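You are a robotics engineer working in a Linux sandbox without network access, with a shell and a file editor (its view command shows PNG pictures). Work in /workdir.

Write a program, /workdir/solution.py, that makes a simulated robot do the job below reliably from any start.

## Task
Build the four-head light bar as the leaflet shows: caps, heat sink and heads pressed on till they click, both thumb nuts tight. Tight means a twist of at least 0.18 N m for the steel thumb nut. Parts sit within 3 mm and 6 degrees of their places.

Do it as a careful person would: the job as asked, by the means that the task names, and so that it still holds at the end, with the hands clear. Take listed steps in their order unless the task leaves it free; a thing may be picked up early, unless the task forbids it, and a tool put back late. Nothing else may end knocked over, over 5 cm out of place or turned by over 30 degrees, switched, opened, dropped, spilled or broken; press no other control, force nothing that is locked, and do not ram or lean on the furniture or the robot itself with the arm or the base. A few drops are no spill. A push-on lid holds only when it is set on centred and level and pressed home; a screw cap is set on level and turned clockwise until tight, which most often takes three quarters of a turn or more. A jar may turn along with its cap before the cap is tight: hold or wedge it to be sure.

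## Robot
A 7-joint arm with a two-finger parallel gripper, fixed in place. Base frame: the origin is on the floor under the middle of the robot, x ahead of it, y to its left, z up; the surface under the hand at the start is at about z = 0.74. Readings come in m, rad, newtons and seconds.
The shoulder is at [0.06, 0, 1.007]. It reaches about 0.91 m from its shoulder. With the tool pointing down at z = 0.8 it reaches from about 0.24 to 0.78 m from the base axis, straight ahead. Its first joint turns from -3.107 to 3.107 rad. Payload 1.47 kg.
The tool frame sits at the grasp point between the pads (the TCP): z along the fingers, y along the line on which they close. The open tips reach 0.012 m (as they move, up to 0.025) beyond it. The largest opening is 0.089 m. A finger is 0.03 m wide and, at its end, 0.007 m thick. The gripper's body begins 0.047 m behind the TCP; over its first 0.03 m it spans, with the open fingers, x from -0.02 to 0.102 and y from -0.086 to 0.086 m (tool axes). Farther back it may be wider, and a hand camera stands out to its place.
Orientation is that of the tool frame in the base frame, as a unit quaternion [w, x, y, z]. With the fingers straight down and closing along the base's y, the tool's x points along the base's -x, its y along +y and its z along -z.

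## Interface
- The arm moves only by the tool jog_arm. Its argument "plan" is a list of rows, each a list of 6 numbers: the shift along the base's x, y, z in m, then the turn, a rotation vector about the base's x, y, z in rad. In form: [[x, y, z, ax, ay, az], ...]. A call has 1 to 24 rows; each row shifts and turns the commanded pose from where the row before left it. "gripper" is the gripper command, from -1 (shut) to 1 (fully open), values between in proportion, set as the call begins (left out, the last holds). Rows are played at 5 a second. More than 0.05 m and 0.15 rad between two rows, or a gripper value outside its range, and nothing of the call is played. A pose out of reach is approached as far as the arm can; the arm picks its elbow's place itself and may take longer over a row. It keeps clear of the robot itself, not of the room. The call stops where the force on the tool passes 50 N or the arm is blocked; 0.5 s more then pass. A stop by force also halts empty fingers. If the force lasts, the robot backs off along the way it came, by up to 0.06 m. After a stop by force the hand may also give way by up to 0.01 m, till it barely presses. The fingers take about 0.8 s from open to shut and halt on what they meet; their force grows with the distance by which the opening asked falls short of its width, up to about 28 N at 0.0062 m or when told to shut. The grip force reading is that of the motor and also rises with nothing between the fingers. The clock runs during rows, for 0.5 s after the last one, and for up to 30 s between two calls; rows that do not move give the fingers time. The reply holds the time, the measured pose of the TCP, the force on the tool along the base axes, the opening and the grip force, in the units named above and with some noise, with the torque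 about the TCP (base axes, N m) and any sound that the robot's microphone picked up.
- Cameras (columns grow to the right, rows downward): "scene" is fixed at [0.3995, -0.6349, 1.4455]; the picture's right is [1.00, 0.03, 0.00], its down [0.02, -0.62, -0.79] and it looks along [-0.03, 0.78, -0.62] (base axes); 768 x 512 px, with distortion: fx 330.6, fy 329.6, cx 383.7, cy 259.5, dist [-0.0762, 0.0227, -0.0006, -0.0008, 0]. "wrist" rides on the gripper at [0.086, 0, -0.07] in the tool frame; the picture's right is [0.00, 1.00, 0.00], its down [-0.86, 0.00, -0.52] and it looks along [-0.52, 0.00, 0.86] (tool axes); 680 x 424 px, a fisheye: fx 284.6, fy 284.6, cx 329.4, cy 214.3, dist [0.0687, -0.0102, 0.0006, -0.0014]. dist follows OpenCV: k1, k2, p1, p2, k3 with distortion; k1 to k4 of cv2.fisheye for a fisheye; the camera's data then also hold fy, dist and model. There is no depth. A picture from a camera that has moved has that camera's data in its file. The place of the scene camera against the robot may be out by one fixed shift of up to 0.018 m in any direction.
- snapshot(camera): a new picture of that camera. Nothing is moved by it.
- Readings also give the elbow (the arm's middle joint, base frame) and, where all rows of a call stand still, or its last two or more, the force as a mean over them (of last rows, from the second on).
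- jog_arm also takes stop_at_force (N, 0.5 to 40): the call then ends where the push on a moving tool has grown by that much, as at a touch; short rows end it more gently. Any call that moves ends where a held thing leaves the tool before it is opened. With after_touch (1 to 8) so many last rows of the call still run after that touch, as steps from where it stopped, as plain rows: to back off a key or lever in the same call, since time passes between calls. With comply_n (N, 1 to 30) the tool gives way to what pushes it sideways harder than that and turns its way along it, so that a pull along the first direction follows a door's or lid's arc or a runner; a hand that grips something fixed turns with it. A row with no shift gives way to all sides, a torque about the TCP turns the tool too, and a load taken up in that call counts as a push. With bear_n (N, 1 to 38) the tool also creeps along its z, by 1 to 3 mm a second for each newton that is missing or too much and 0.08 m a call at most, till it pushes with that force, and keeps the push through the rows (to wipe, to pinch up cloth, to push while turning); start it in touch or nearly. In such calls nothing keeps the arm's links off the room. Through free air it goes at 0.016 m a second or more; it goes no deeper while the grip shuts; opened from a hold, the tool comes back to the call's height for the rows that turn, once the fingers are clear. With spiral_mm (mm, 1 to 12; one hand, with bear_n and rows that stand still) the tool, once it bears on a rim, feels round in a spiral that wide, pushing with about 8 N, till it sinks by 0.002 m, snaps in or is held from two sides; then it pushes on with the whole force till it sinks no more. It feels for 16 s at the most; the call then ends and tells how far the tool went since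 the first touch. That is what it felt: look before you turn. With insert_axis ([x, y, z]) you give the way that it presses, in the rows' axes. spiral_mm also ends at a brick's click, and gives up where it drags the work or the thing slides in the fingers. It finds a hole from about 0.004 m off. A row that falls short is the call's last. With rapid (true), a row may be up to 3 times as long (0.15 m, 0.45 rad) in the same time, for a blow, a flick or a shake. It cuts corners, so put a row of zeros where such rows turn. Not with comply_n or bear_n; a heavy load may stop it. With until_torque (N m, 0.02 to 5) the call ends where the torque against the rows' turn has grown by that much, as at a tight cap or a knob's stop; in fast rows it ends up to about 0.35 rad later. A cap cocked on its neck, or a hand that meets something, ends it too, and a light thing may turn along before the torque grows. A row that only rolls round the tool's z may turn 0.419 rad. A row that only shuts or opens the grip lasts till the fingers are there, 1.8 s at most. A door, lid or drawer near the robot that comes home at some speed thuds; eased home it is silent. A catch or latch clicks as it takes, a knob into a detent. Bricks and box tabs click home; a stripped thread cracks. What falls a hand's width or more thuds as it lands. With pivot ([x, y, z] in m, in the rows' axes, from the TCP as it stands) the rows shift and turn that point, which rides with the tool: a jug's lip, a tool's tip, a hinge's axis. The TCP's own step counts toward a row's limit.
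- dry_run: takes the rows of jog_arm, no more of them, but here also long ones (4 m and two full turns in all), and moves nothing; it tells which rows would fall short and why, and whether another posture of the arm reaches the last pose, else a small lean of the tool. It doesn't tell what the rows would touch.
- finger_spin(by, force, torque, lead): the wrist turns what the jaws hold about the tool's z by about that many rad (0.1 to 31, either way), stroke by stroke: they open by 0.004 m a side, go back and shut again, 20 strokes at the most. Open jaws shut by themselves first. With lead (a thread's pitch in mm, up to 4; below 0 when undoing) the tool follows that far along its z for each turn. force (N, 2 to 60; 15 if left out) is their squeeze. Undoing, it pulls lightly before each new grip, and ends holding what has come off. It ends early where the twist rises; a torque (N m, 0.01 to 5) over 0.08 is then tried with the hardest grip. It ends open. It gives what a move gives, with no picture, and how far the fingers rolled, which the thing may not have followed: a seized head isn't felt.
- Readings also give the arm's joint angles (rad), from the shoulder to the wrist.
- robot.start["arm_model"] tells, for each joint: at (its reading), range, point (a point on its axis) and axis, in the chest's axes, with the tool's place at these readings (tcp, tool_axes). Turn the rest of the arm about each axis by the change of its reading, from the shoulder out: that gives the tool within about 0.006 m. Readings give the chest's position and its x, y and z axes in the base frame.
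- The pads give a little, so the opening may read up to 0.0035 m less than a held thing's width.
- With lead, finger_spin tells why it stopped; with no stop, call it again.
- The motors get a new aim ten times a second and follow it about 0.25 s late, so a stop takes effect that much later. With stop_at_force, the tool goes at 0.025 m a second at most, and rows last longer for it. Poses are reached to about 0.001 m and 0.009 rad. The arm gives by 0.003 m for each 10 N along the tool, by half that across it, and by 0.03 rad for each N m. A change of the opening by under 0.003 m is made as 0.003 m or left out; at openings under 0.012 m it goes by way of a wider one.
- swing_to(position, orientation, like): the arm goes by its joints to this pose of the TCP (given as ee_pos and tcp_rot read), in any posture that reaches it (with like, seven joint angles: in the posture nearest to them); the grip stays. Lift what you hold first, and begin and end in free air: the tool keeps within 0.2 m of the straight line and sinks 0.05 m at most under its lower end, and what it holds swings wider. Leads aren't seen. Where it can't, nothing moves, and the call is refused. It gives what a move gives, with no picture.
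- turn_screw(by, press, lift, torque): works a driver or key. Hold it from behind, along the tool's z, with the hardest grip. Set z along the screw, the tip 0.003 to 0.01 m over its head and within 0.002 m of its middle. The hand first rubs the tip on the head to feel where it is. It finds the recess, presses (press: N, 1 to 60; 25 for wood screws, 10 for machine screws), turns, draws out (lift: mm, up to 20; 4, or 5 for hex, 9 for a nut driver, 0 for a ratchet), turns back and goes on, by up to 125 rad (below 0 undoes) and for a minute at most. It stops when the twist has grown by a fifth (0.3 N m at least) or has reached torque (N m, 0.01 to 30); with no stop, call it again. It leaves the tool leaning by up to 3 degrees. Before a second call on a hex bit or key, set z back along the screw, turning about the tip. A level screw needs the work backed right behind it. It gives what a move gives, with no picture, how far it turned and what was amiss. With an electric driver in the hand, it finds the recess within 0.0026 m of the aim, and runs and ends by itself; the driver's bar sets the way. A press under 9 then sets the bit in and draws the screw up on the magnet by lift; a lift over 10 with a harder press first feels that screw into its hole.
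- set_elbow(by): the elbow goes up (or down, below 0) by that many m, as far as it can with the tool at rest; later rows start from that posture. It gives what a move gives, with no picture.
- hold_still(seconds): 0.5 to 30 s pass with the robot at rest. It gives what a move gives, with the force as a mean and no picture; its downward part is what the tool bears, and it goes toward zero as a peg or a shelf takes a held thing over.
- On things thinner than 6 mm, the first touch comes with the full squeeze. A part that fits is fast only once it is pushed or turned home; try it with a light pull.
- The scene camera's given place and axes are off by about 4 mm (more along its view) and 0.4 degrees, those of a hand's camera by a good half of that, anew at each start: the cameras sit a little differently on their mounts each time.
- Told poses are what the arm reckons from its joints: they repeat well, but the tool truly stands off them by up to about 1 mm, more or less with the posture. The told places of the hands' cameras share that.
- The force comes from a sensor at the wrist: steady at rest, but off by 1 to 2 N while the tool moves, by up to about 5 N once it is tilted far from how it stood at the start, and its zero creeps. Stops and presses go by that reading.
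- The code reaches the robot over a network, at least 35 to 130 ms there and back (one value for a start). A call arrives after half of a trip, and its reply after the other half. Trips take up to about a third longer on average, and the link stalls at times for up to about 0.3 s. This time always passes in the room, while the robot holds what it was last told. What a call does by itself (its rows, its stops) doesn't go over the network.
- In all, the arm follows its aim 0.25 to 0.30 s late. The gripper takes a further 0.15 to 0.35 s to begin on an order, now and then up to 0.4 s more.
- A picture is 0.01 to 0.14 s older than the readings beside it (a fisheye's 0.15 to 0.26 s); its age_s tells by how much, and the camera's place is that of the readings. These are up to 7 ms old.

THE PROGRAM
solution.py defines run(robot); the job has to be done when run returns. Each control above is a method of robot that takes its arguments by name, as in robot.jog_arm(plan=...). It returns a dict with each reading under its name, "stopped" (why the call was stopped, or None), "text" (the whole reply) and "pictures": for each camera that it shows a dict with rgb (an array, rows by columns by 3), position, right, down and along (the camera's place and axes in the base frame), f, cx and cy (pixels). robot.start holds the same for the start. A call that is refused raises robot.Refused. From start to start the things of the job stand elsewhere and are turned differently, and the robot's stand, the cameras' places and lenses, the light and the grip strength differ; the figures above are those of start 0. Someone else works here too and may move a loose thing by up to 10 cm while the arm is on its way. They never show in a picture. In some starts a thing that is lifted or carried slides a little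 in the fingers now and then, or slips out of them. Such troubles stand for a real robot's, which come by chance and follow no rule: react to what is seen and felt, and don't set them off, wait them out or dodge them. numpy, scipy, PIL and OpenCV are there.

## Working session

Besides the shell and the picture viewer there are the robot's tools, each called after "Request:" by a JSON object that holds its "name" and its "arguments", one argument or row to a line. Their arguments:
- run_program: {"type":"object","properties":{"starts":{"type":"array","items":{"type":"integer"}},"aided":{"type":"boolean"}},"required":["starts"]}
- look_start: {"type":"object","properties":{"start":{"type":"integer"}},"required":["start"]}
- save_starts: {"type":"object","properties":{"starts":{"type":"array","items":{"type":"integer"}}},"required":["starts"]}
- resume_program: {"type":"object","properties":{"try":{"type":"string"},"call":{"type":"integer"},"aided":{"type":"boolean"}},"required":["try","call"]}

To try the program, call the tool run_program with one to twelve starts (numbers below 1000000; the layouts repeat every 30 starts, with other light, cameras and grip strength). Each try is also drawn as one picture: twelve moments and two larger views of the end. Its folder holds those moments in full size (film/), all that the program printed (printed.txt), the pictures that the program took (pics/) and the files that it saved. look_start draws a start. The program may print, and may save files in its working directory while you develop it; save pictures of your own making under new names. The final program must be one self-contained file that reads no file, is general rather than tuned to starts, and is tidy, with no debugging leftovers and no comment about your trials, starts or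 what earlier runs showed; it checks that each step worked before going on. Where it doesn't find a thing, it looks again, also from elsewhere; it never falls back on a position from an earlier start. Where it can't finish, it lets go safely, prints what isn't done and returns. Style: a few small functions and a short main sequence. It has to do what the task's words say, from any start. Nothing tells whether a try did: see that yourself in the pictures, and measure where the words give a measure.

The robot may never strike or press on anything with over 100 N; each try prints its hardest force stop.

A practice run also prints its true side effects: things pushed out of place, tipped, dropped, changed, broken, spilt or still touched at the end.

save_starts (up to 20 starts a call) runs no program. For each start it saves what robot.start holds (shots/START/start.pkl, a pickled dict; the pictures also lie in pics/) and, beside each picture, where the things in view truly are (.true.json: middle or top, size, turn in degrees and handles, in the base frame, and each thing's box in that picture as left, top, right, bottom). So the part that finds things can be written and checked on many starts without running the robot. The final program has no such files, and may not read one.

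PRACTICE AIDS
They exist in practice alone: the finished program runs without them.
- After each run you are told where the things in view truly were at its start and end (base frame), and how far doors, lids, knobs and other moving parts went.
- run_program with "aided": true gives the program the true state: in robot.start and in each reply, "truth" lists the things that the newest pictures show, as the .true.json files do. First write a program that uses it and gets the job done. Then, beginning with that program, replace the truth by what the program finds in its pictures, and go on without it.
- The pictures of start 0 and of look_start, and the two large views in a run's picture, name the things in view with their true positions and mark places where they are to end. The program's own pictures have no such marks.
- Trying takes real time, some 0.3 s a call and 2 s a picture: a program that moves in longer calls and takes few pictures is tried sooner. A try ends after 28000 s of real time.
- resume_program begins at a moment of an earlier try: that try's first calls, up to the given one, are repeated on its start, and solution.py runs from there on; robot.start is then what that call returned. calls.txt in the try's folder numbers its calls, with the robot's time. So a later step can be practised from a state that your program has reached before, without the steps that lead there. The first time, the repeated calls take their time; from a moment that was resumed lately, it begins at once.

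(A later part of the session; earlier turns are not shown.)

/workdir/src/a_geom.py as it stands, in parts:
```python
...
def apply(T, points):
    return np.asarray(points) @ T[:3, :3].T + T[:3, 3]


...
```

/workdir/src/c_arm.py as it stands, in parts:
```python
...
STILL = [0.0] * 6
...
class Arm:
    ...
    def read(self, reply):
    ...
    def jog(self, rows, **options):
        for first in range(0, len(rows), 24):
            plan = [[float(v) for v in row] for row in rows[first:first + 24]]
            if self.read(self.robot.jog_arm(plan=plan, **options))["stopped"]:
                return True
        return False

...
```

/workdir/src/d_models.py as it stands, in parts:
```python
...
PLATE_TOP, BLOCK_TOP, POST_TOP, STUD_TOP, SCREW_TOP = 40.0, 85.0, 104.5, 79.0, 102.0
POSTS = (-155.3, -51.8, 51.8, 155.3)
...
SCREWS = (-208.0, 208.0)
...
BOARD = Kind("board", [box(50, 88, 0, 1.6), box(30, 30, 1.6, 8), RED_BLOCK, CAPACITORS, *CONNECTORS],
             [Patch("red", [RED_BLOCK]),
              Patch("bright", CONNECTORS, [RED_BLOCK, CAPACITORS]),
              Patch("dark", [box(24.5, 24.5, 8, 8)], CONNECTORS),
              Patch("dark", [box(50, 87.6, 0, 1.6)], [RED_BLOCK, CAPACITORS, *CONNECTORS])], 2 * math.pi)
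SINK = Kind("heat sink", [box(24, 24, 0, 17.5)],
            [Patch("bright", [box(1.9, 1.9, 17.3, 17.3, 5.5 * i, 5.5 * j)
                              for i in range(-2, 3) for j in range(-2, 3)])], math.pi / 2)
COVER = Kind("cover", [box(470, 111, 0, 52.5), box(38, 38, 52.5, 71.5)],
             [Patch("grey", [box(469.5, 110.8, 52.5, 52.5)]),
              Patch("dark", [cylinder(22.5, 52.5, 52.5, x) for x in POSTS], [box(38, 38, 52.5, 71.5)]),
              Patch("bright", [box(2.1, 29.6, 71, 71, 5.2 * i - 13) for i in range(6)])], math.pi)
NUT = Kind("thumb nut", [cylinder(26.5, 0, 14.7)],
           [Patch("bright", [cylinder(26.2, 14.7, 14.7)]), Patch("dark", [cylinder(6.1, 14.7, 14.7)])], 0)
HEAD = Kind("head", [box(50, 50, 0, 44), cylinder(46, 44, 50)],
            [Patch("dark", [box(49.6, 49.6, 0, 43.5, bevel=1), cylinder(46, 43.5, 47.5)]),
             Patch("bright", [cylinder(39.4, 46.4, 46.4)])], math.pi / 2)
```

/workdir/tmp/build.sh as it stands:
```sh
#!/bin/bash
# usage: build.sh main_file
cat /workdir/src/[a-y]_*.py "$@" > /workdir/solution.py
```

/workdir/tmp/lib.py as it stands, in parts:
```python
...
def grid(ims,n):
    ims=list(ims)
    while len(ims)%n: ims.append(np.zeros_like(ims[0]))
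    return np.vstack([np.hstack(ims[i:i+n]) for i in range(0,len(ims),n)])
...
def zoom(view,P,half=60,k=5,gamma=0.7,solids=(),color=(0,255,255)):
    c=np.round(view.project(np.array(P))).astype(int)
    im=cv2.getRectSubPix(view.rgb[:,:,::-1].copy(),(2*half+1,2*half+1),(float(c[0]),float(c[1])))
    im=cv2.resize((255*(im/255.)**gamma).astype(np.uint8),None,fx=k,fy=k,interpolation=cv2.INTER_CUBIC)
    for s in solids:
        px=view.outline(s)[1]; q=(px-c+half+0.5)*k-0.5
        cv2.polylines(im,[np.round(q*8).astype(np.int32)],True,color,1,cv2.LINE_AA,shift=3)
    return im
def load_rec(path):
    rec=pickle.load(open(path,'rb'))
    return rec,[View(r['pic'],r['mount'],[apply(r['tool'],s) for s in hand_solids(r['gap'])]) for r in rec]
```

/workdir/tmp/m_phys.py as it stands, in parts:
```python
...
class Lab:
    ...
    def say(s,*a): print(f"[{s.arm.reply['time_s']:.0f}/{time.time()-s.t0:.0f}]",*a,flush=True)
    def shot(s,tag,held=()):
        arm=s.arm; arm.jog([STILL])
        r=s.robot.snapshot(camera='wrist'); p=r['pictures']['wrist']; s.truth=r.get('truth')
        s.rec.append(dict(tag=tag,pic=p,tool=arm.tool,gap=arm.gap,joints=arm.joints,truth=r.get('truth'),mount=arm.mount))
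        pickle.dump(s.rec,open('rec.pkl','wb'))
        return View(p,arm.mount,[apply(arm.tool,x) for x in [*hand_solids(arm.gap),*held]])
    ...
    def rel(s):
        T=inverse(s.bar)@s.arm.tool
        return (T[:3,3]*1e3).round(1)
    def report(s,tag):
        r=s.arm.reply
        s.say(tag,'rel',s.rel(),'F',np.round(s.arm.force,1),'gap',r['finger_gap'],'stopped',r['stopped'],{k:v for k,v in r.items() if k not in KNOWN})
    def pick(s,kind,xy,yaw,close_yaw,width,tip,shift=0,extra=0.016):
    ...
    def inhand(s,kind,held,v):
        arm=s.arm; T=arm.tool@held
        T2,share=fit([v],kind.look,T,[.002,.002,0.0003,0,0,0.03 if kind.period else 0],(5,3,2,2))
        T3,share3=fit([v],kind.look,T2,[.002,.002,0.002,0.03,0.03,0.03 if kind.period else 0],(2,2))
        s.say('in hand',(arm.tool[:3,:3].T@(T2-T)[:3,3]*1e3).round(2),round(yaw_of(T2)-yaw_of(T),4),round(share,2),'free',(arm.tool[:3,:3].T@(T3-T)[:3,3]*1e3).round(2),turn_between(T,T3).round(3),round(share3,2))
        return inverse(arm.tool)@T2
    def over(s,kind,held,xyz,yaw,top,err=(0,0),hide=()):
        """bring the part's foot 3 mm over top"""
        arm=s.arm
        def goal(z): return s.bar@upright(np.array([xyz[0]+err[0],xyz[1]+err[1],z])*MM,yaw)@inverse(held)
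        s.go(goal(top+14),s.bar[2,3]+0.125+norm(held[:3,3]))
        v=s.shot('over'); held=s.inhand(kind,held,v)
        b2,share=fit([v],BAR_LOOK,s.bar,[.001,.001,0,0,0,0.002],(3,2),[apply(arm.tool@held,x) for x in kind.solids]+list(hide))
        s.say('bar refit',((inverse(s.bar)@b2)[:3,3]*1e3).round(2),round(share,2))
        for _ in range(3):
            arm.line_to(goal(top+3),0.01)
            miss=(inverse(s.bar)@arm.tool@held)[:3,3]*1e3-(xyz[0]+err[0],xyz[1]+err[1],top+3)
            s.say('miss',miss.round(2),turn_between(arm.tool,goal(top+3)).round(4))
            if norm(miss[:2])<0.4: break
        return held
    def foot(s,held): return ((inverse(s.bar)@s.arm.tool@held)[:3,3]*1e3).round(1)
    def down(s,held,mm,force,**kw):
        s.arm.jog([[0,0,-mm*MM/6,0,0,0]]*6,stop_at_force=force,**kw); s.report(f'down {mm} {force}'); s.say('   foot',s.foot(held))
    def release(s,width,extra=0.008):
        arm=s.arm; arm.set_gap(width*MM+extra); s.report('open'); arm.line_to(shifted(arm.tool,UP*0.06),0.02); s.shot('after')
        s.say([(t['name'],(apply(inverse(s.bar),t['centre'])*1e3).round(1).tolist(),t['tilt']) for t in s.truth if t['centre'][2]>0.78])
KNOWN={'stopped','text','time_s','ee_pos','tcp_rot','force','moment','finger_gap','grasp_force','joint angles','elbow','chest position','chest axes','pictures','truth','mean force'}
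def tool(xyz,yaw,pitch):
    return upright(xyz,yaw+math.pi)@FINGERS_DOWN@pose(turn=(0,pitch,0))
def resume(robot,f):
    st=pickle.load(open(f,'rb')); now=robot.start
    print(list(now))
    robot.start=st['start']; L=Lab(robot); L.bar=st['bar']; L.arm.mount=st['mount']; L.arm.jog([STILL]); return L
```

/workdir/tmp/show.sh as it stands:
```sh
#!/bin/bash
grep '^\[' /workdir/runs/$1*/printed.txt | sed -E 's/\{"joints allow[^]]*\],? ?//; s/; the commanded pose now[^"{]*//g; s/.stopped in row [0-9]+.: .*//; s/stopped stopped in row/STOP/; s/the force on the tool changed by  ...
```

```bash
cd /workdir; head -1 runs/012_start16/printed.txt; tmp/show.sh 012 170 | grep -v "('white"; cat > tmp/t3.py <<'E'
exec(open('tmp/lib.py').read())
rec,V=load_rec(sys.argv[1]+'/rec.pkl')
ims=[]
for tag in ('over','after'):
  for r,v in zip(rec,V):
    if r['tag']==tag: ims.append(cv2.resize(zoom(v,apply(r['tool'],(0,0,0.03 if tag=='over' else 0.07)),120,2,0.6),(330,330),interpolation=cv2.INTER_AREA))
cv2.imwrite('tmp/l0.png',grid(ims,4))
E
python3 tmp/t3.py runs/012_start16
```

```text
['stopped', 'text', 'time_s', 'ee_pos', 'tcp_rot', 'force', 'moment', 'finger_gap', 'grasp_force', 'joint angles', 'elbow', 'chest position', 'chest axes', 'taken', 'truth', 'pictures', 'arm_model']
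['stopped', 'text', 'time_s', 'ee_pos', 'tcp_rot', 'force', 'moment', 'finger_gap', 'grasp_force', 'joint angles', 'elbow', 'chest position', 'chest axes', 'taken', 'trut
[182/9] probe rel [ 1.000e-01 -7.000e-01  1.182e+02] F [-2.1  0.3 -1.8] gap 0.0748 STOP 3: touch"the force on the tool changed by as much as was asked"}
[182/9] tips at 101.09968152973912
[188/18] probe rel [2.000e-01 1.000e-01 1.164e+02] F [0.  0.3 0.6] gap 0.0716 STOP 3: touch"the force on the tool changed by as much as was asked"}
[188/18] tips at 98.37125860487285
[193/27] probe rel [-0.000e+00  1.000e-01  1.173e+02] F [-0.4 -0.2  1.2] gap 0.0677 STOP 3: touch"the force on the tool changed by as much as was asked"}
[193/27] tips at 98.23394758083752
[198/35] probe rel [  0.2   0.6 117.2] F [-0.5  0.2  0.3] gap 0.0636 STOP 4: touch"the force on the tool changed by as much as was asked"}
[198/35] tips at 97.14842659815778
[204/46] probe rel [ 0.3  0.7 82.7] F [-0.7  0.4  0.3] gap 0.0556 STOP 8: touch"the force on the tool changed by as much as was asked"}
[204/46] tips at 61.01286426972375
[210/56] probe rel [ 0.1  0.3 79.8] F [-0.7 -0.5  0.4] gap 0.0476 STOP 8: touch"the force on the tool changed by as much as was asked"}
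[210/56] tips at 56.828687008910194
[217/65] probe rel [-0.1  0.3 77. ] F [-0.6 -0.1 -0.3] gap 0.0396 STOP 8: touch"the force on the tool changed by as much as was asked"}
[217/65] tips at 53.070787137211056
[224/77] motor fit [ 0.23  0.08 -0.  ] -0.008 0.99
[228/81] down rel [-449.2  -72.1   47. ] F [-0.4  0.  -0.5] gap 0.0597  }
[230/83] closed rel [-448.8  -72.2   47. ] F [-0.5 -0.2 -0. ] gap 0.044  }
[236/96] in hand [-0.39  0.45  0.13] 0.0002 0.58 free [-0.29  0.24  0.05] [ 0.008 -0.001 -0.001] 0.58
[236/96] bar refit [ 0.32 -0.16  0.  ] 0.89
[238/98] miss [0.14 0.13 0.07] [ 0.0022 -0.0035  0.0019]
[239/100] down 20 6 rel [-103.3    0.4   98.3] F [-0.2  0.1 -2.6] gap 0.044 STOP 3: touch"the force on the tool changed by as much as was asked"}
[239/100]    foot [-103.1    0.    51.2]
[242/107] spiral rel [-103.2   -0.2   87.4] F [-0.9 -1.   1. ] gap 0.044 STOP 3: it sank and bears again, or is held from two sides; the commanded pose is now the measure
[242/107] [-103.    -0.4   40.3]
[243/109] open rel [-1.033e+02 -1.000e-01  8.760e+01] F [-0.4  0.4 -0.9] gap 0.0488  }
[252/121] motor fit [ 0.07 -0.29  0.  ] -0.006 1.0
[256/123] down rel [-407.2   85.5   45.1] F [-0.4  0.1 -0.3] gap 0.0597  }
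[257/125] closed rel [-407.3   85.5   45.4] F [-0.3  0.2 -0.2] gap 0.044  }
[264/136] in hand [-0.22  0.21  0.2 ] -6.2811 0.56 free [0.02 0.24 0.01] [-0.002 -0.003  0.003] 0.56
[264/136] bar refit [-0.03 -0.29  0.  ] 0.83
[266/137] miss [0.16 0.35 0.  ] [-0.0019 -0.0024  0.0061]
[267/139] down 20 6 rel [103.3  -0.2  96.6] F [-0.2  0.2 -1.9] gap 0.044 STOP 3: touch"the force on the tool changed by as much as was asked"}
[267/139]    foot [103.1  -0.3  51. ]
[285/185] spiral rel [ 1.034e+02 -1.000e-01  8.610e+01] F [-0.4  0.2  3.3] gap 0.044  'the tool went since the first touch': [0.0, 0.0002, -0.0001]}
[285/185] [103.9  -0.4  40.5]
[286/189] open rel [103.5  -0.4  86.1] F [ 0.1  0.2 -1.1] gap 0.0488  }
[297/199] cap fit [-0.8 -0.4 -0. ] -0.0 0.97
[300/202] down rel [-271.9 -136.9   28.8] F [ 0.1 -0.3 -0.5] gap 0.0296  }
[302/204] closed rel [-271.9 -136.9   28.8] F [ 0.1 -0.2 -0.6] gap 0.0139  }
[307/213] in hand [-1.74 -0.48  0.47] 0.0 0.86 free [-3.29 -0.21  2.18] [-0.001 -0.003 -0.   ] 0.96
[307/213] bar refit [0.05 0.04 0.  ] 0.88
[308/214] miss [-0.23 -0.09  0.23] [-0.0008  0.0002 -0.0052]
[310/219] down 16 6 rel [-103.2  -36.2   99.7] F [-1.1 -0.1  0.5] gap 0.0139 STOP 6: touch"the force on the tool changed by as much as was asked"}
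[310/219]    foot [-103.7  -38.3   70.4]
[312/224] down 16 15 rel [-103.3  -36.4   98.3] F [-3.1 -0.2  1.4] gap 0.0136 STOP 4: touch"the force on the tool changed by as much as was asked"}
[312/224]    foot [-103.8  -38.5   69. ]
[314/233] down 16 25 rel [-103.2  -34.7   95.1] F [-1.3  0.3  0.8] gap 0.0136 STOP 6: touch"the force on the tool changed by as much as was asked"}
[314/233]    foot [-103.7  -36.7   65.8]
[316/240] open rel [-103.3  -35.6   95.5] F [-0.   0.3 -0.2] gap 0.0216  }
[324/253] cap fit [-1.29 -0.35 -0.  ] 0.0 0.98
[327/256] down rel [   7.  -156.9   29.4] F [-0.1  0.2 -0.6] gap 0.0296  }
[329/258] closed rel [   6.8 -156.    29.1] F [-0.3  0.2 -0.6] gap 0.0139  }
[336/273] in hand [-1.08  0.08  0.14] 0.0 0.55 free [-1.85  0.1   1.15] [-0. -0. -0.] 0.56
[336/273] bar refit [ 0.26 -0.02  0.  ] 0.85
[338/275] miss [0.07 0.08 0.55] [-0.0002  0.0042 -0.0002]
[339/279] down 16 6 rel [-103.2   39.6  107.9] F [-0.3  0.4  0.8] gap 0.0139 STOP 4: touch"the force on the tool changed by as much as was asked"}
[339/279]    foot [-103.5   38.    78.7]
[342/294] spiral rel [-103.5   37.5  100.4] F [-1.1 -0.2  3.7] gap 0.0139 STOP 3: it sank and bears again, or is held from two sides; the commanded pose is now the measur
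[342/294] [-103.8   35.9   71.2]
[344/301] down 16 15 rel [-103.4   37.5   99.1] F [-0.7 -0.3  0. ] gap 0.0139 STOP 4: touch"the force on the tool changed by as much as was asked"}
[344/301]    foot [-103.7   35.9   69.9]
[346/311] down 16 25 rel [-103.2   39.3   95.2] F [-1.3 -0.2  0.1] gap 0.0136 STOP 6: touch"the force on the tool changed by as much as was asked"}
[346/311]    foot [-103.5   37.7   65.9]
[347/318] open rel [-104.1   38.    95.4] F [-0.2 -0.2 -0.6] gap 0.0216  }
[355/335] cap fit [-0.66 -0.14 -0.  ] -0.0 1.0
[359/338] down rel [  81.9 -157.7   28.4] F [-0.5 -0.2 -0.6] gap 0.0296  }
[360/339] closed rel [  81.7 -157.6   29.4] F [-0.1  0.2 -0.5] gap 0.0136  }
[366/351] in hand [-1.1   1.03  0.01] -0.0 0.48 free [-1.25  1.05  0.19] [0. 0. 0.] 0.48
[366/351] bar refit [ 0.02 -0.26  0.  ] 0.89
[367/352] miss [-0.03 -0.3   0.  ] [-0.     -0.      0.0002]
[369/358] down 16 6 rel [103.3 -36.2 100.7] F [-1.3  0.   0.5] gap 0.0136 STOP 6: touch"the force on the tool changed by as much as was asked"}
[369/358]    foot [103.7 -37.7  71.3]
[370/364] down 16 15 rel [103.4 -36.5  99.1] F [-3.3 -0.2  1.3] gap 0.0136 STOP 4: touch"the force on the tool changed by as much as was asked"}
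[370/364]    foot [103.8 -38.1  69.7]
[372/373] down 16 25 rel [103.4 -34.4  95.1] F [-0.6  0.2  0.1] gap 0.0136 STOP 6: touch"the force on the tool changed by as much as was asked"}
[372/373]    foot [103.8 -35.8  65.7]
[373/380] open rel [103.6 -35.3  95.2] F [-0.2  0.1  0. ] gap 0.0216  }
[382/395] cap fit [-0.41  0.49 -0.  ] -0.0 0.79
[386/398] down rel [337.   88.3  29.4] F [-0.5 -0.1 -0.5] gap 0.0296  }
[387/400] closed rel [337.   88.4  29.5] F [-0.4 -0.  -0.4] gap 0.0139  }
[394/414] in hand [-1.59 -0.25  0.06] 0.0 0.55 free [-1.96 -0.23  0.55] [ 0.     0.001 -0.   ] 0.55
[394/414] bar refit [ 0.01 -0.23  0.  ] 0.77
[395/415] miss [-0.32  0.41  0.03] [-0.0034  0.0006 -0.0018]
[396/417] miss [-0.12  0.37  0.03] [-0.0034  0.0026 -0.0018]
[397/421] down 16 6 rel [103.9  39.4 108. ] F [-0.8  0.6  0.7] gap 0.0139 STOP 4: touch"the force on the tool changed by as much as was asked"}
[397/421]    foot [103.7  37.4  78.4]
[402/446] spiral rel [103.1  37.  100.5] F [-0.6 -0.1  4.2] gap 0.0139 STOP 3: it sank and bears again, or is held from two sides; the commanded pose is now the measured 
[402/446] [103.3  35.1  70.9]
[404/453] down 16 15 rel [103.4  37.3  99.3] F [-0.5  0.3 -0.1] gap 0.0139 STOP 5: touch"the force on the tool changed by as much as was asked"}
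[404/453]    foot [103.6  35.4  69.7]
[406/463] down 16 25 rel [103.2  39.   95.3] F [-0.5  0.1 -0.2] gap 0.0136 STOP 6: touch"the force on the tool changed by as much as was asked"}
[406/463]    foot [103.4  37.2  65.7]
[407/469] open rel [102.5  37.7  95.6] F [-0.  -0.2 -0.4] gap 0.0224  }
```

View /workdir/tmp/l0.png

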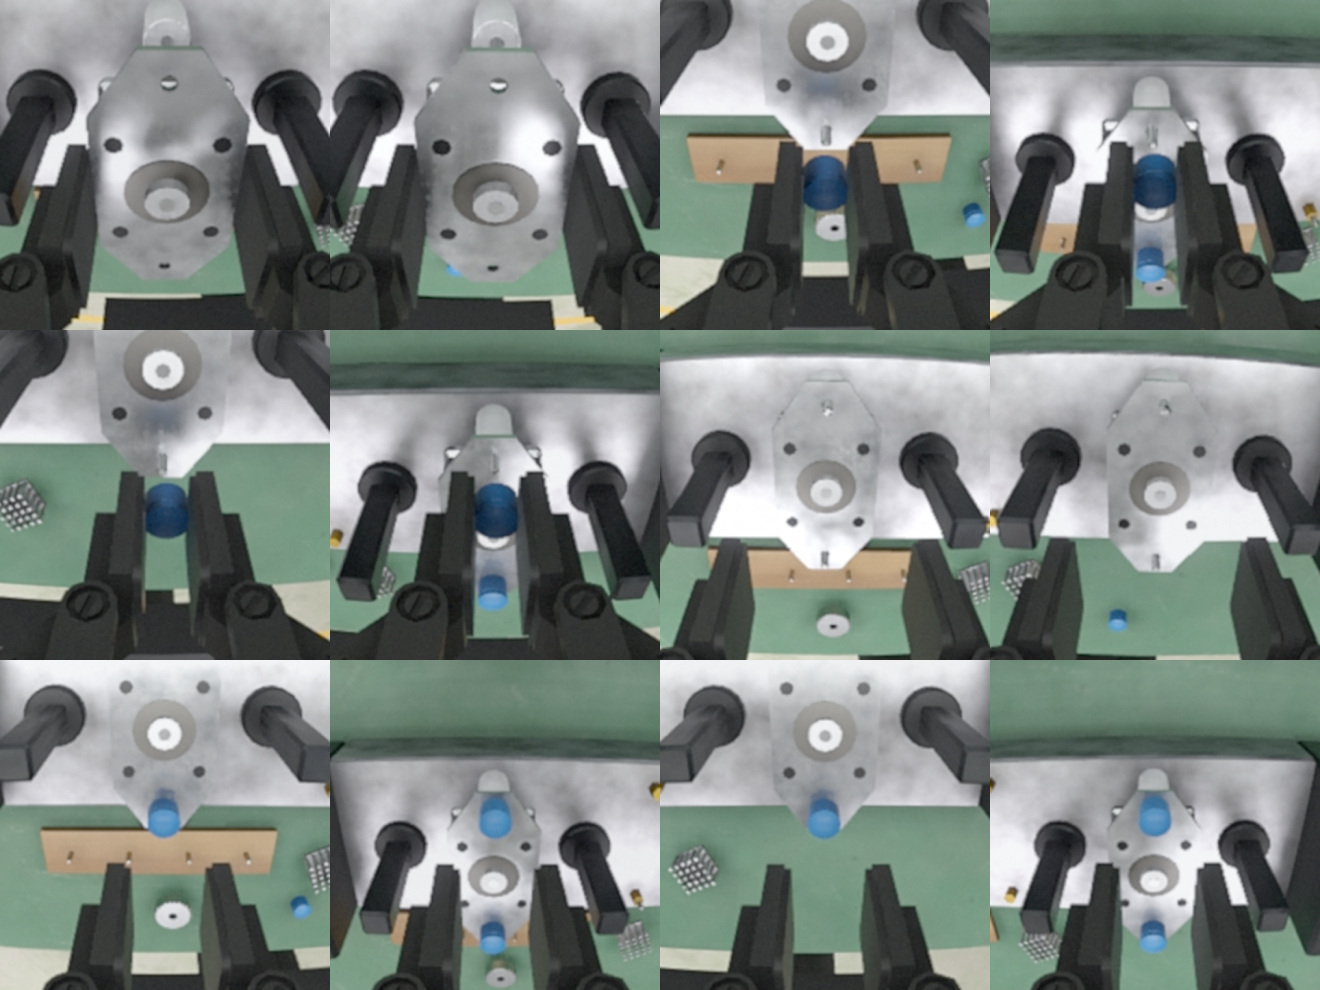

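```bash
cd /workdir; grep -o "^\[[0-9/]*\] [a-z]* [0-9]* [0-9]*\|'heard': '[a-z ]*'" runs/012_start16/printed.txt | grep -B1 heard; tail -2 runs/012_start16/calls.txt
python3 - <<'E'
import re
s=open('/workdir/tmp/m_phys.py').read()
s=s.replace("""        s.say(tag,'rel',s.rel(),'F',np.round(s.arm.force,1),'gap',r['finger_gap'],'stopped',r['stopped'],{k:v for k,v in r.items() if k not in KNOWN})""",
"""        s.say(tag,'rel',s.rel().tolist(),'F',np.round(s.arm.force,1),'gap',r['finger_gap'],(r['stopped'] or '').split(';')[0].replace('the force on the tool changed by as much as was asked','touch'),{k:v for k,v in r.items() if k not in KNOWN and not k.startswith(('joints allow','stopped in'))})""")
s=s.replace("v=s.shot('over'); held=s.inhand(kind,held,v)","v=s.shot('over'); h2=s.inhand(kind,held,v); held=h2 if use else held")
s=s.replace("err=(0,0),hide=()","err=(0,0),hide=(),use=True")
s=s.replace("if t['centre'][2]>0.78])","if t['centre'][2]>0.78 and t['name'].split()[-1] not in ('sleeve','motor','cap')])")
s=s.replace("    print(list(now))\n","")
s=s.replace("def tool(xyz","np.set_printoptions(suppress=True)\ndef tool(xyz")
open('/workdir/tmp/m_phys.py','w').write(s)
E
cat > tmp/m1.py <<'E'
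def run(robot):
    L=resume(robot,'/workdir/tmp/state16.pkl'); arm=L.arm
    held=L.pick(BOARD,(0.633,0.304),math.radians(147-0),-math.pi/2,50,4,shift=0,extra=0.012) if False else L.pick(BOARD,(0.633,0.304),math.radians(147),math.pi/2,50,3,shift=-22,extra=0.014)
    held=L.over(BOARD,held,(0,0),0,53)
    L.down(held,12,6); L.down(held,8,10)
    if L.foot(held)[2]>49:
        arm.jog([STILL]*3,bear_n=6,spiral_mm=3); L.report('spiral'); L.say(L.foot(held))
    L.release(50,0.005)
    held=L.pick(SINK,(0.369,0.035),math.radians(24),0,24,10.5)
    held=L.over(SINK,held,(0,0),math.pi/2,57)
    L.down(held,14,6); L.down(held,8,10)
    if L.foot(held)[2]>53:
        arm.jog([STILL]*3,bear_n=6,spiral_mm=3); L.report('spiral'); L.say(L.foot(held))
    L.down(held,8,15); L.down(held,8,20)
    L.release(24,0.005)
    held=L.pick(COVER,(0.661,-0.018),math.radians(-88),math.pi/2,38,55.5)
    L.say('weight',robot.hold_still(seconds=0.5)['force'])
    held=L.over(COVER,held,(0,0),0,55)
    L.down(held,30,6); L.down(held,8,10)
    if L.foot(held)[2]>38:
        arm.jog([STILL]*3,bear_n=6,spiral_mm=3); L.report('spiral'); L.say(L.foot(held))
    L.release(38,0.01)
E
bash tmp/build.sh tmp/m_phys.py tmp/m1.py; python3 - <<'E'
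import math
print('board cam dir',147+90-360, 'bearing',math.degrees(math.atan2(.304,.573)))
E
```

```text
[312/224] down 16 15
'heard': 'snap'
--
[344/301] down 16 15
'heard': 'snap'
--
[370/364] down 16 15
'heard': 'snap'
--
[404/453] down 16 15
'heard': 'snap'
296 409.4 s jog_arm
297 409.4 s snapshot
board cam dir -123 bearing 27.947784248175665
```

Request:
{"name": "resume_program", "arguments": {
  "try": "012_start16",
  "call": 297,
  "aided": true
}}

```text
start 16: the program ran to its end; ended at 508 s after 77 calls; force stops 0; side effects: none; picture: runs/013_start16/film.png
truly, at the start (base frame, m): white spacer sleeve middle [0.374, 0.265, 0.754], turned 144.0 degrees; white spacer sleeve middle [0.405, 0.304, 0.754], turned 84.0 degrees; white spacer sleeve middle [0.394, 0.346, 0.754], turned 142.0 degrees; white spacer sleeve middle [0.391, -0.073, 0.754], turned -10.0 degrees; tilt motor middle [0.57, 0.458, 0.757], turned -172.0 degrees; tilt motor middle [0.412, 0.499, 0.757], turned 170.0 degrees; small control board middle [0.633, 0.304, 0.746], turned 147.0 degrees; long bar cover middle [0.661, -0.018, 0.776], turned -88.0 degrees; blue stud cap middle [0.348, 0.322, 0.747], turned -142.0 degrees; blue stud cap middle [0.329, 0.044, 0.747], turned 97.0 degrees; blue stud cap middle [0.573, -0.287, 0.747], turned 13.0 degrees; blue stud cap middle [0.327, -0.031, 0.747], turned -11.0 degrees; heat sink middle [0.369, 0.035, 0.749], turned 24.0 degrees; steel thumb nut middle [0.33, 0.144, 0.747], turned 162.0 degrees; steel thumb nut middle [0.407, -0.285, 0.747], turned -161.0 degrees; pixel head middle [0.481, -0.237, 0.765], turned -175.0 degrees
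truly, at the end (base frame, m): long bar cover middle [0.485, 0.05, 0.812], turned -90.0 degrees; steel thumb nut middle [0.33, 0.144, 0.747], turned 162.0 degrees; steel thumb nut middle [0.407, -0.285, 0.747], turned -161.0 degrees; pixel head middle [0.481, -0.237, 0.765], turned -175.0 degrees; pixel head middle [0.379, -0.4, 0.765], turned -27.0 degrees; pixel head middle [0.755, -0.32, 0.765], turned 168.0 degrees; pixel head middle [0.651, -0.315, 0.765], turned 63.0 degrees; short bar chassis middle [0.485, 0.05, 0.793], turned -90.0 degrees; peg strip middle [0.38, 0.155, 0.748], turned -90.0 degrees; light bar leaflet middle [0.847, 0.175, 0.873], turned -92.0 degrees
board', [0.1, 0.7, 54.2], 0)]
[448/64] heat sink fit [-1.46 -0.27  0.  ] 0.003 0.99
[452/67] down rel [15.7, -117.1, 35.0] F [-0.4 -0.1 -0.8] gap 0.0396  {}
[454/69] closed rel [15.8, -117.2, 34.9] F [-0.5 -0.  -0.7] gap 0.024  {}
[459/79] in hand [-0.51  0.47 -0.47] 0.0023 0.74 free [-0.24  0.48 -0.85] [-0.002  0.004  0.002] 0.73
[459/79] bar refit [ 0.24 -0.27  0.  ] 0.74
[460/81] miss [0.93 0.7  0.27] [ 0.0031  0.0033 -0.0069]
[461/82] miss [-0.57 -0.25  0.27] [-0.003  -0.0067  0.0031]
[462/84] miss [-0.47  0.1  -0.83] [0.0031 0.0033 0.0031]
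[464/88] down 14 6 rel [-0.5, -0.0, 87.7] F [-0.7  0.3  0.2] gap 0.024 stopped in row 6: touch {}
[464/88]    foot [-0.3  0.2 53.3]
[466/94] down 8 10 rel [-0.5, -0.0, 87.7] F [-1.2 -0.1  0. ] gap 0.024 stopped in row 6: touch {}
[466/94]    foot [-0.3  0.2 53.3]
[471/126] spiral rel [1.5, -2.1, 88.0] F [-2.4 -0.2  4.8] gap 0.024 stopped in row 3: it sank and bears again, or is held from two sides {'the tool went since the first touch': [-0.0019, -0.0018, 0.0001]}
[471/126] [ 1.4 -1.5 53.6]
[473/135] down 8 15 rel [1.3, -0.8, 87.9] F [-1.   1.   1.5] gap 0.024 stopped in row 6: touch {}
[473/135]    foot [ 1.2 -0.1 53.5]
[475/146] down 8 20 rel [1.2, -0.8, 87.5] F [-6.5  0.3 15.7] gap 0.024  {}
[475/146]    foot [ 1.1  0.  53.1]
[477/151] open rel [0.8, -0.3, 87.4] F [-0.6 -0.1 -0.5] gap 0.0287  {'heard': 'snap'}
[479/156] [('small control board', [0.1, 0.7, 54.2], 0), ('heat sink', [0.1, 0.7, 61.2], 0)]
[486/164] cover fit [-1.18 -0.16  0.  ] -0.007 0.61
[489/169] down rel [68.0, 175.4, 79.3] F [-0.4  0.1 -0.5] gap 0.0541  {}
[491/171] closed rel [67.9, 175.3, 79.6] F [-1.  -0.1 -0. ] gap 0.0399  {}
[493/176] weight [-0.3, 0.0, -3.4]
[499/191] in hand [ 0.28 -0.55 -1.46] -0.0004 0.61 free [ 0.56 -0.64 -1.48] [ 0.001 -0.004 -0.001] 0.61
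[499/191] bar refit [0. 0. 0.] 0.0
[500/195] miss [ 0.03  0.42 -0.04] [ 0.002  -0.002   0.0028]
[501/199] miss [-0.55  0.49 -0.04] [-0.008   0.004   0.0028]
[501/203] miss [ 0.12 -0.68  0.26] [ 0.002  -0.002  -0.0052]
[503/211] down 30 6 rel [0.3, -0.2, 115.9] F [-1.7  0.3 -2.3] gap 0.0399 stopped in row 6: touch {}
[503/211]    foot [ 0.2  0.1 37.8]
[505/218] down 8 10 rel [0.3, -0.1, 115.9] F [-1.3  0.2 -1.9] gap 0.0399 stopped in row 4: touch {}
[505/218]    foot [ 0.1  0.1 37.8]
[506/221] open rel [0.4, -0.5, 115.9] F [-0.4  0.3 -1.3] gap 0.0476  {}
[508/225] [('long bar cover', [0.1, 0.7, 72.2], 0), ('heat sink', [0.1, 0.7, 61.2], 0), ('short bar chassis', [0.1, 0.7, 53.2], 0)]
```

```bash
cd /workdir; head -16 runs/013_start16/printed.txt | cut -c1-220; python3 tmp/t3.py runs/013_start16; python3 - <<'E'
import pickle
rec=pickle.load(open('/workdir/runs/013_start16/rec.pkl','rb'))
for t in rec[-1]['truth']: print(t)
E
tail -1 runs/013_start16/calls.txt
```

```text
[419/12] board fit [-0.98 -0.97  0.  ] -0.002 0.79
[423/15] down rel [-271.6, 159.1, 25.1] F [-0.2  0.1 -0.5] gap 0.0639  {}
[425/17] closed rel [-271.5, 159.2, 25.5] F [-0.   0.1 -0.3] gap 0.0496  {}
[433/31] in hand [-0.86  0.27  0.12] 0.0051 0.69 free [-0.83  0.26  0.07] [ 0.002 -0.004  0.005] 0.69
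[433/31] bar refit [ 0.09 -0.05  0.  ] 0.72
[434/33] miss [-0.94  0.01 -0.36] [-0.0003  0.0026 -0.0019]
[435/34] miss [ 0.31  0.31 -0.33] [ 0.0016 -0.0054 -0.0019]
[436/36] miss [ 0.57 -0.24  0.4 ] [-0.0003  0.0005  0.0081]
[438/41] down 12 6 rel [-0.0, -21.1, 73.2] F [-0.4  0.4 -0.2] gap 0.0496 stopped in row 6: touch {}
[438/41]    foot [-0.1 -0.1 47.6]
[439/48] down 8 10 rel [-0.0, -21.1, 73.2] F [-0.5  0.4 -0.3] gap 0.0496 stopped in row 5: touch {}
[439/48]    foot [-0.1 -0.1 47.6]
[440/52] open rel [-0.0, -21.1, 73.2] F [-0.4  0.2 -0.7] gap 0.0544  {}
[443/56] [('small control board', [0.1, 0.7, 54.2], 0)]
[448/64] heat sink fit [-1.46 -0.27  0.  ] 0.003 0.99
[452/67] down rel [15.7, -117.1, 35.0] F [-0.4 -0.1 -0.8] gap 0.0396  {}
{'name': 'white spacer sleeve', 'centre': [0.448, -0.053, 0.794], 'size': [0.015, 0.015, 0.028], 'yaw': -3.0, 'tilt': 0, 'foot_top_z': [0.78, 0.807]}
{'name': 'white spacer sleeve', 'centre': [0.522, -0.054, 0.794], 'size': [0.015, 0.015, 0.028], 'yaw': 64.0, 'tilt': 0, 'foot_top_z': [0.78, 0.807]}
{'name': 'white spacer sleeve', 'centre': [0.448, 0.154, 0.794], 'size': [0.015, 0.015, 0.028], 'yaw': -11.0, 'tilt': 0, 'foot_top_z': [0.78, 0.807]}
{'name': 'long bar cover', 'centre': [0.485, 0.05, 0.812], 'size': [0.47, 0.111, 0.072], 'yaw': -90.0, 'tilt': 0, 'foot_top_z': [0.776, 0.848]}
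{'name': 'blue stud cap', 'centre': [0.522, 0.154, 0.817], 'size': [0.014, 0.014, 0.014], 'yaw': 112.0, 'tilt': 0, 'foot_top_z': [0.81, 0.824]}
{'name': 'blue stud cap', 'centre': [0.522, -0.053, 0.817], 'size': [0.014, 0.014, 0.014], 'yaw': 110.0, 'tilt': 0, 'foot_top_z': [0.81, 0.824]}
{'name': 'blue stud cap', 'centre': [0.448, -0.053, 0.817], 'size': [0.014, 0.014, 0.014], 'yaw': -16.0, 'tilt': 0, 'foot_top_z': [0.81, 0.824]}
{'name': 'heat sink', 'centre': [0.485, 0.05, 0.801], 'size': [0.024, 0.024, 0.018], 'yaw': 1.0, 'tilt': 0, 'foot_top_z': [0.792, 0.81]}
{'name': 'steel thumb nut', 'centre': [0.33, 0.144, 0.747], 'size': [0.026, 0.026, 0.015], 'yaw': 162.0, 'tilt': 0, 'foot_top_z': [0.74, 0.755]}
{'name': 'steel thumb nut', 'centre': [0.407, -0.285, 0.747], 'size': [0.026, 0.026, 0.015], 'yaw': -161.0, 'tilt': 0, 'foot_top_z': [0.74, 0.755]}
{'name': 'pixel head', 'centre': [0.481, -0.237, 0.765], 'size': [0.05, 0.05, 0.05], 'yaw': -175.0, 'tilt': 0, 'foot_top_z': [0.74, 0.79]}
{'name': 'pixel head', 'centre': [0.379, -0.4, 0.765], 'size': [0.05, 0.05, 0.05], 'yaw': -27.0, 'tilt': 0, 'foot_top_z': [0.74, 0.79]}
{'name': 'pixel head', 'centre': [0.755, -0.32, 0.765], 'size': [0.05, 0.05, 0.05], 'yaw': 168.0, 'tilt': 0, 'foot_top_z': [0.74, 0.79]}
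{'name': 'pixel head', 'centre': [0.651, -0.315, 0.765], 'size': [0.05, 0.05, 0.05], 'yaw': 63.0, 'tilt': 0, 'foot_top_z': [0.74, 0.79]}
{'name': 'short bar chassis', 'centre': [0.485, 0.05, 0.793], 'size': [0.47, 0.102, 0.106], 'yaw': -90.0, 'tilt': 0, 'foot_top_z': [0.74, 0.846]}
{'name': 'peg strip', 'centre': [0.38, 0.155, 0.748], 'size': [0.16, 0.036, 0.016], 'yaw': -90.0, 'tilt': 0, 'foot_top_z': [0.74, 0.756]}
374 508.1 s snapshot
```

View /workdir/tmp/l0.png

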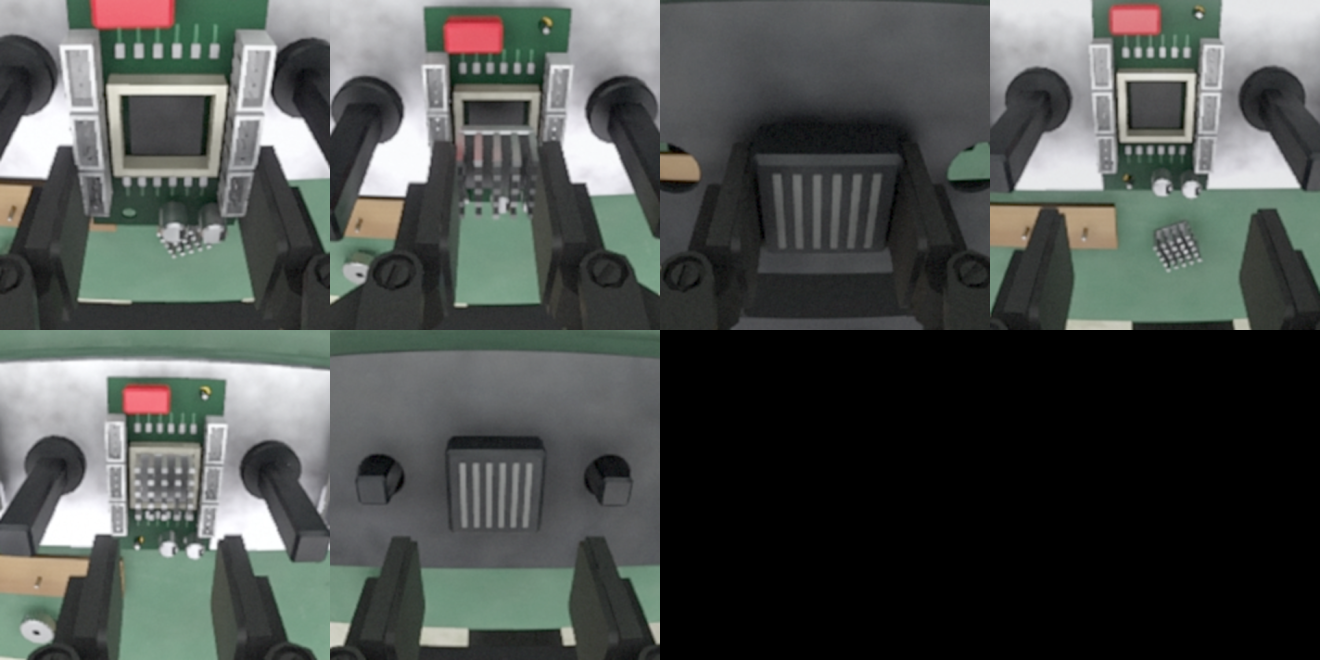

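```bash
cd /workdir; cat > tmp/m1.py <<'E'
def run(robot):
    L=resume(robot,'/workdir/tmp/state16.pkl'); arm=L.arm
    for k,(xy,cy,x) in enumerate([((0.33,0.144),0,SCREWS[0]),((0.407,-0.285),-0.7,SCREWS[1])]):
        held=L.pick(NUT,xy,0,cy,26,4)
        held=L.over(NUT,held,(x,0),math.pi/2-cy,SCREW_TOP,use=False)
        L.down(held,12,5)
        for _ in range(5):
            arm.read(robot.finger_spin(by=12,force=15,torque=0.3,lead=1.0 if k==0 else 2.0)); L.report('spin'); print(arm.reply['text']); L.shot('spin')
            L.say([t for t in L.truth if 'nut' in t['name']])
            if arm.reply['stopped']: break
        L.release(26)
    for xy,yaw,cy,x in [((0.481,-0.237),-175,math.pi/2,POSTS[0]),((0.379,-0.4),-27,0,POSTS[1])]:
        held=L.pick(HEAD,xy,math.radians(yaw),cy,50,22)
        held=L.over(HEAD,held,(x,0),math.pi/2-cy,POST_TOP,use=False)
        L.down(held,24,6); L.down(held,8,10)
        if L.foot(held)[2]>102:
            arm.jog([STILL]*3,bear_n=6,spiral_mm=3); L.report('spiral'); L.say(L.foot(held))
        L.down(held,10,15); L.down(held,12,20); L.down(held,14,28)
        L.release(50,0.01)
E
bash tmp/build.sh tmp/m_phys.py tmp/m1.py
```

```text
(no output)
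```

Request:
{"name": "resume_program", "arguments": {
  "try": "013_start16",
  "call": 374,
  "aided": true
}}

```text
start 16: the program ran to its end; ended at 863 s after 125 calls; force stops 0; side effects: none; picture: runs/014_start16/film.png
truly, at the start (base frame, m): white spacer sleeve middle [0.374, 0.265, 0.754], turned 144.0 degrees; white spacer sleeve middle [0.405, 0.304, 0.754], turned 84.0 degrees; white spacer sleeve middle [0.394, 0.346, 0.754], turned 142.0 degrees; white spacer sleeve middle [0.391, -0.073, 0.754], turned -10.0 degrees; tilt motor middle [0.57, 0.458, 0.757], turned -172.0 degrees; tilt motor middle [0.412, 0.499, 0.757], turned 170.0 degrees; small control board middle [0.633, 0.304, 0.746], turned 147.0 degrees; long bar cover middle [0.661, -0.018, 0.776], turned -88.0 degrees; blue stud cap middle [0.348, 0.322, 0.747], turned -142.0 degrees; blue stud cap middle [0.329, 0.044, 0.747], turned 97.0 degrees; blue stud cap middle [0.573, -0.287, 0.747], turned 13.0 degrees; blue stud cap middle [0.327, -0.031, 0.747], turned -11.0 degrees; heat sink middle [0.369, 0.035, 0.749], turned 24.0 degrees; steel thumb nut middle [0.33, 0.144, 0.747], turned 162.0 degrees; steel thumb nut middle [0.407, -0.285, 0.747], turned -161.0 degrees; pixel head middle [0.481, -0.237, 0.765], turned -175.0 degrees
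truly, at the end (base frame, m): long bar cover middle [0.485, 0.05, 0.812], turned -90.0 degrees; steel thumb nut middle [0.492, 0.246, 0.84], turned 42.0 degrees; steel thumb nut middle [0.485, -0.158, 0.837], turned -155.0 degrees; pixel head middle [0.485, 0.206, 0.857], turned -90.0 degrees; pixel head middle [0.486, 0.102, 0.857], turned 0.0 degrees; pixel head middle [0.755, -0.32, 0.765], turned 168.0 degrees; pixel head middle [0.651, -0.315, 0.765], turned 63.0 degrees; short bar chassis middle [0.485, 0.05, 0.793], turned -90.0 degrees; peg strip middle [0.38, 0.155, 0.748], turned -90.0 degrees; light bar leaflet middle [0.847, 0.175, 0.873], turned -92.0 degrees
0.0024  0.0016]
[814/1134] miss [-0.12  0.55 -0.1 ] [ 0.0018 -0.0004  0.0016]
[815/1142] down 24 6 rel [-155.1, -0.4, 143.1] F [ 0.1  1.  -4.8] gap 0.05 stopped in row 4: touch {}
[815/1142]    foot [-155.8   -0.    98.7]
[818/1154] down 8 10 rel [-154.9, -0.2, 141.9] F [-1.6  1.1 -0.6] gap 0.05 stopped in row 6: touch {}
[818/1154]    foot [-155.6    0.2   97.5]
[819/1166] down 10 15 rel [-155.1, -0.3, 140.3] F [-1.4  0.9 -0.4] gap 0.05 stopped in row 6: touch {}
[819/1166]    foot [-155.8    0.1   95.9]
[822/1179] down 12 20 rel [-155.2, -0.2, 135.7] F [-1.4  0.6 -0.3] gap 0.05 stopped in row 6: touch {'heard': 'snap'}
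[822/1179]    foot [-155.9    0.2   91.3]
[823/1189] down 14 28 rel [-155.1, 0.9, 134.3] F [-10.   -2.6  20.6] gap 0.05  {}
[823/1189]    foot [-155.8    1.5   89.9]
[825/1196] open rel [-155.1, 0.8, 134.3] F [-0.4  0.4  0. ] gap 0.06  {}
[827/1201] [('long bar cover', [0.1, 0.7, 72.2], 0), ('heat sink', [0.1, 0.7, 61.2], 0), ('steel thumb nut', [-195.9, 7.7, 100.2], 27), ('steel thumb nut', [208.1, 0.6, 97.2], 0), ('pixel head', [-155.9, 0.7, 117.2], 1)]
[836/1213] head fit [-0.93  0.18  0.  ] 0.002 0.85
[839/1218] down rel [449.9, -105.9, 44.3] F [-0.4  0.3 -0.6] gap 0.066  {}
[841/1220] closed rel [450.0, -106.0, 44.4] F [-0.6  0.1 -0.5] gap 0.05  {}
[849/1250] in hand [-0.82 -0.04  0.04] 0.0073 0.34 free [0.17 0.18 0.  ] [-0.002 -0.035  0.019] 0.44
[849/1250] bar refit [-0.7   0.71 -0.  ] 0.06
[850/1257] miss [ 0.15 -0.29  0.5 ] [ 0.0001 -0.0025 -0.0009]
[851/1265] down 24 6 rel [-51.6, 0.1, 143.2] F [-0.2  0.8 -4.4] gap 0.05 stopped in row 4: touch {}
[851/1265]    foot [-51.6  -0.4  98.8]
[854/1276] down 8 10 rel [-51.6, 0.2, 141.4] F [-1.5  0.2 -0.7] gap 0.05 stopped in row 6: touch {}
[854/1276]    foot [-51.6  -0.3  97. ]
[855/1287] down 10 15 rel [-51.5, 0.2, 140.1] F [-1.3  0.4 -0.8] gap 0.05 stopped in row 6: touch {}
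[855/1287]    foot [-51.5  -0.2  95.7]
[857/1298] down 12 20 rel [-51.9, 0.6, 135.7] F [-7.8 -1.2 14.4] gap 0.05  {'heard': 'snap'}
[857/1298]    foot [-51.9   0.1  91.3]
[859/1308] down 14 28 rel [-51.7, 3.1, 128.8] F [-8.8 -2.6 25.7] gap 0.05  {}
[859/1308]    foot [-51.6   3.3  84.4]
[861/1321] open rel [-51.6, 3.0, 129.0] F [-1.   0.5 -0.3] gap 0.06  {}
[863/1329] [('long bar cover', [0.1, 0.7, 72.2], 0), ('heat sink', [0.1, 0.7, 61.2], 0), ('steel thumb nut', [-195.9, 7.7, 100.2], 27), ('steel thumb nut', [208.1, 0.6, 97.2], 0), ('pixel head', [-155.9, 0.7, 117.2], 1), ('pixel head', [-51.9, 1.7, 117.2], 2)]
```

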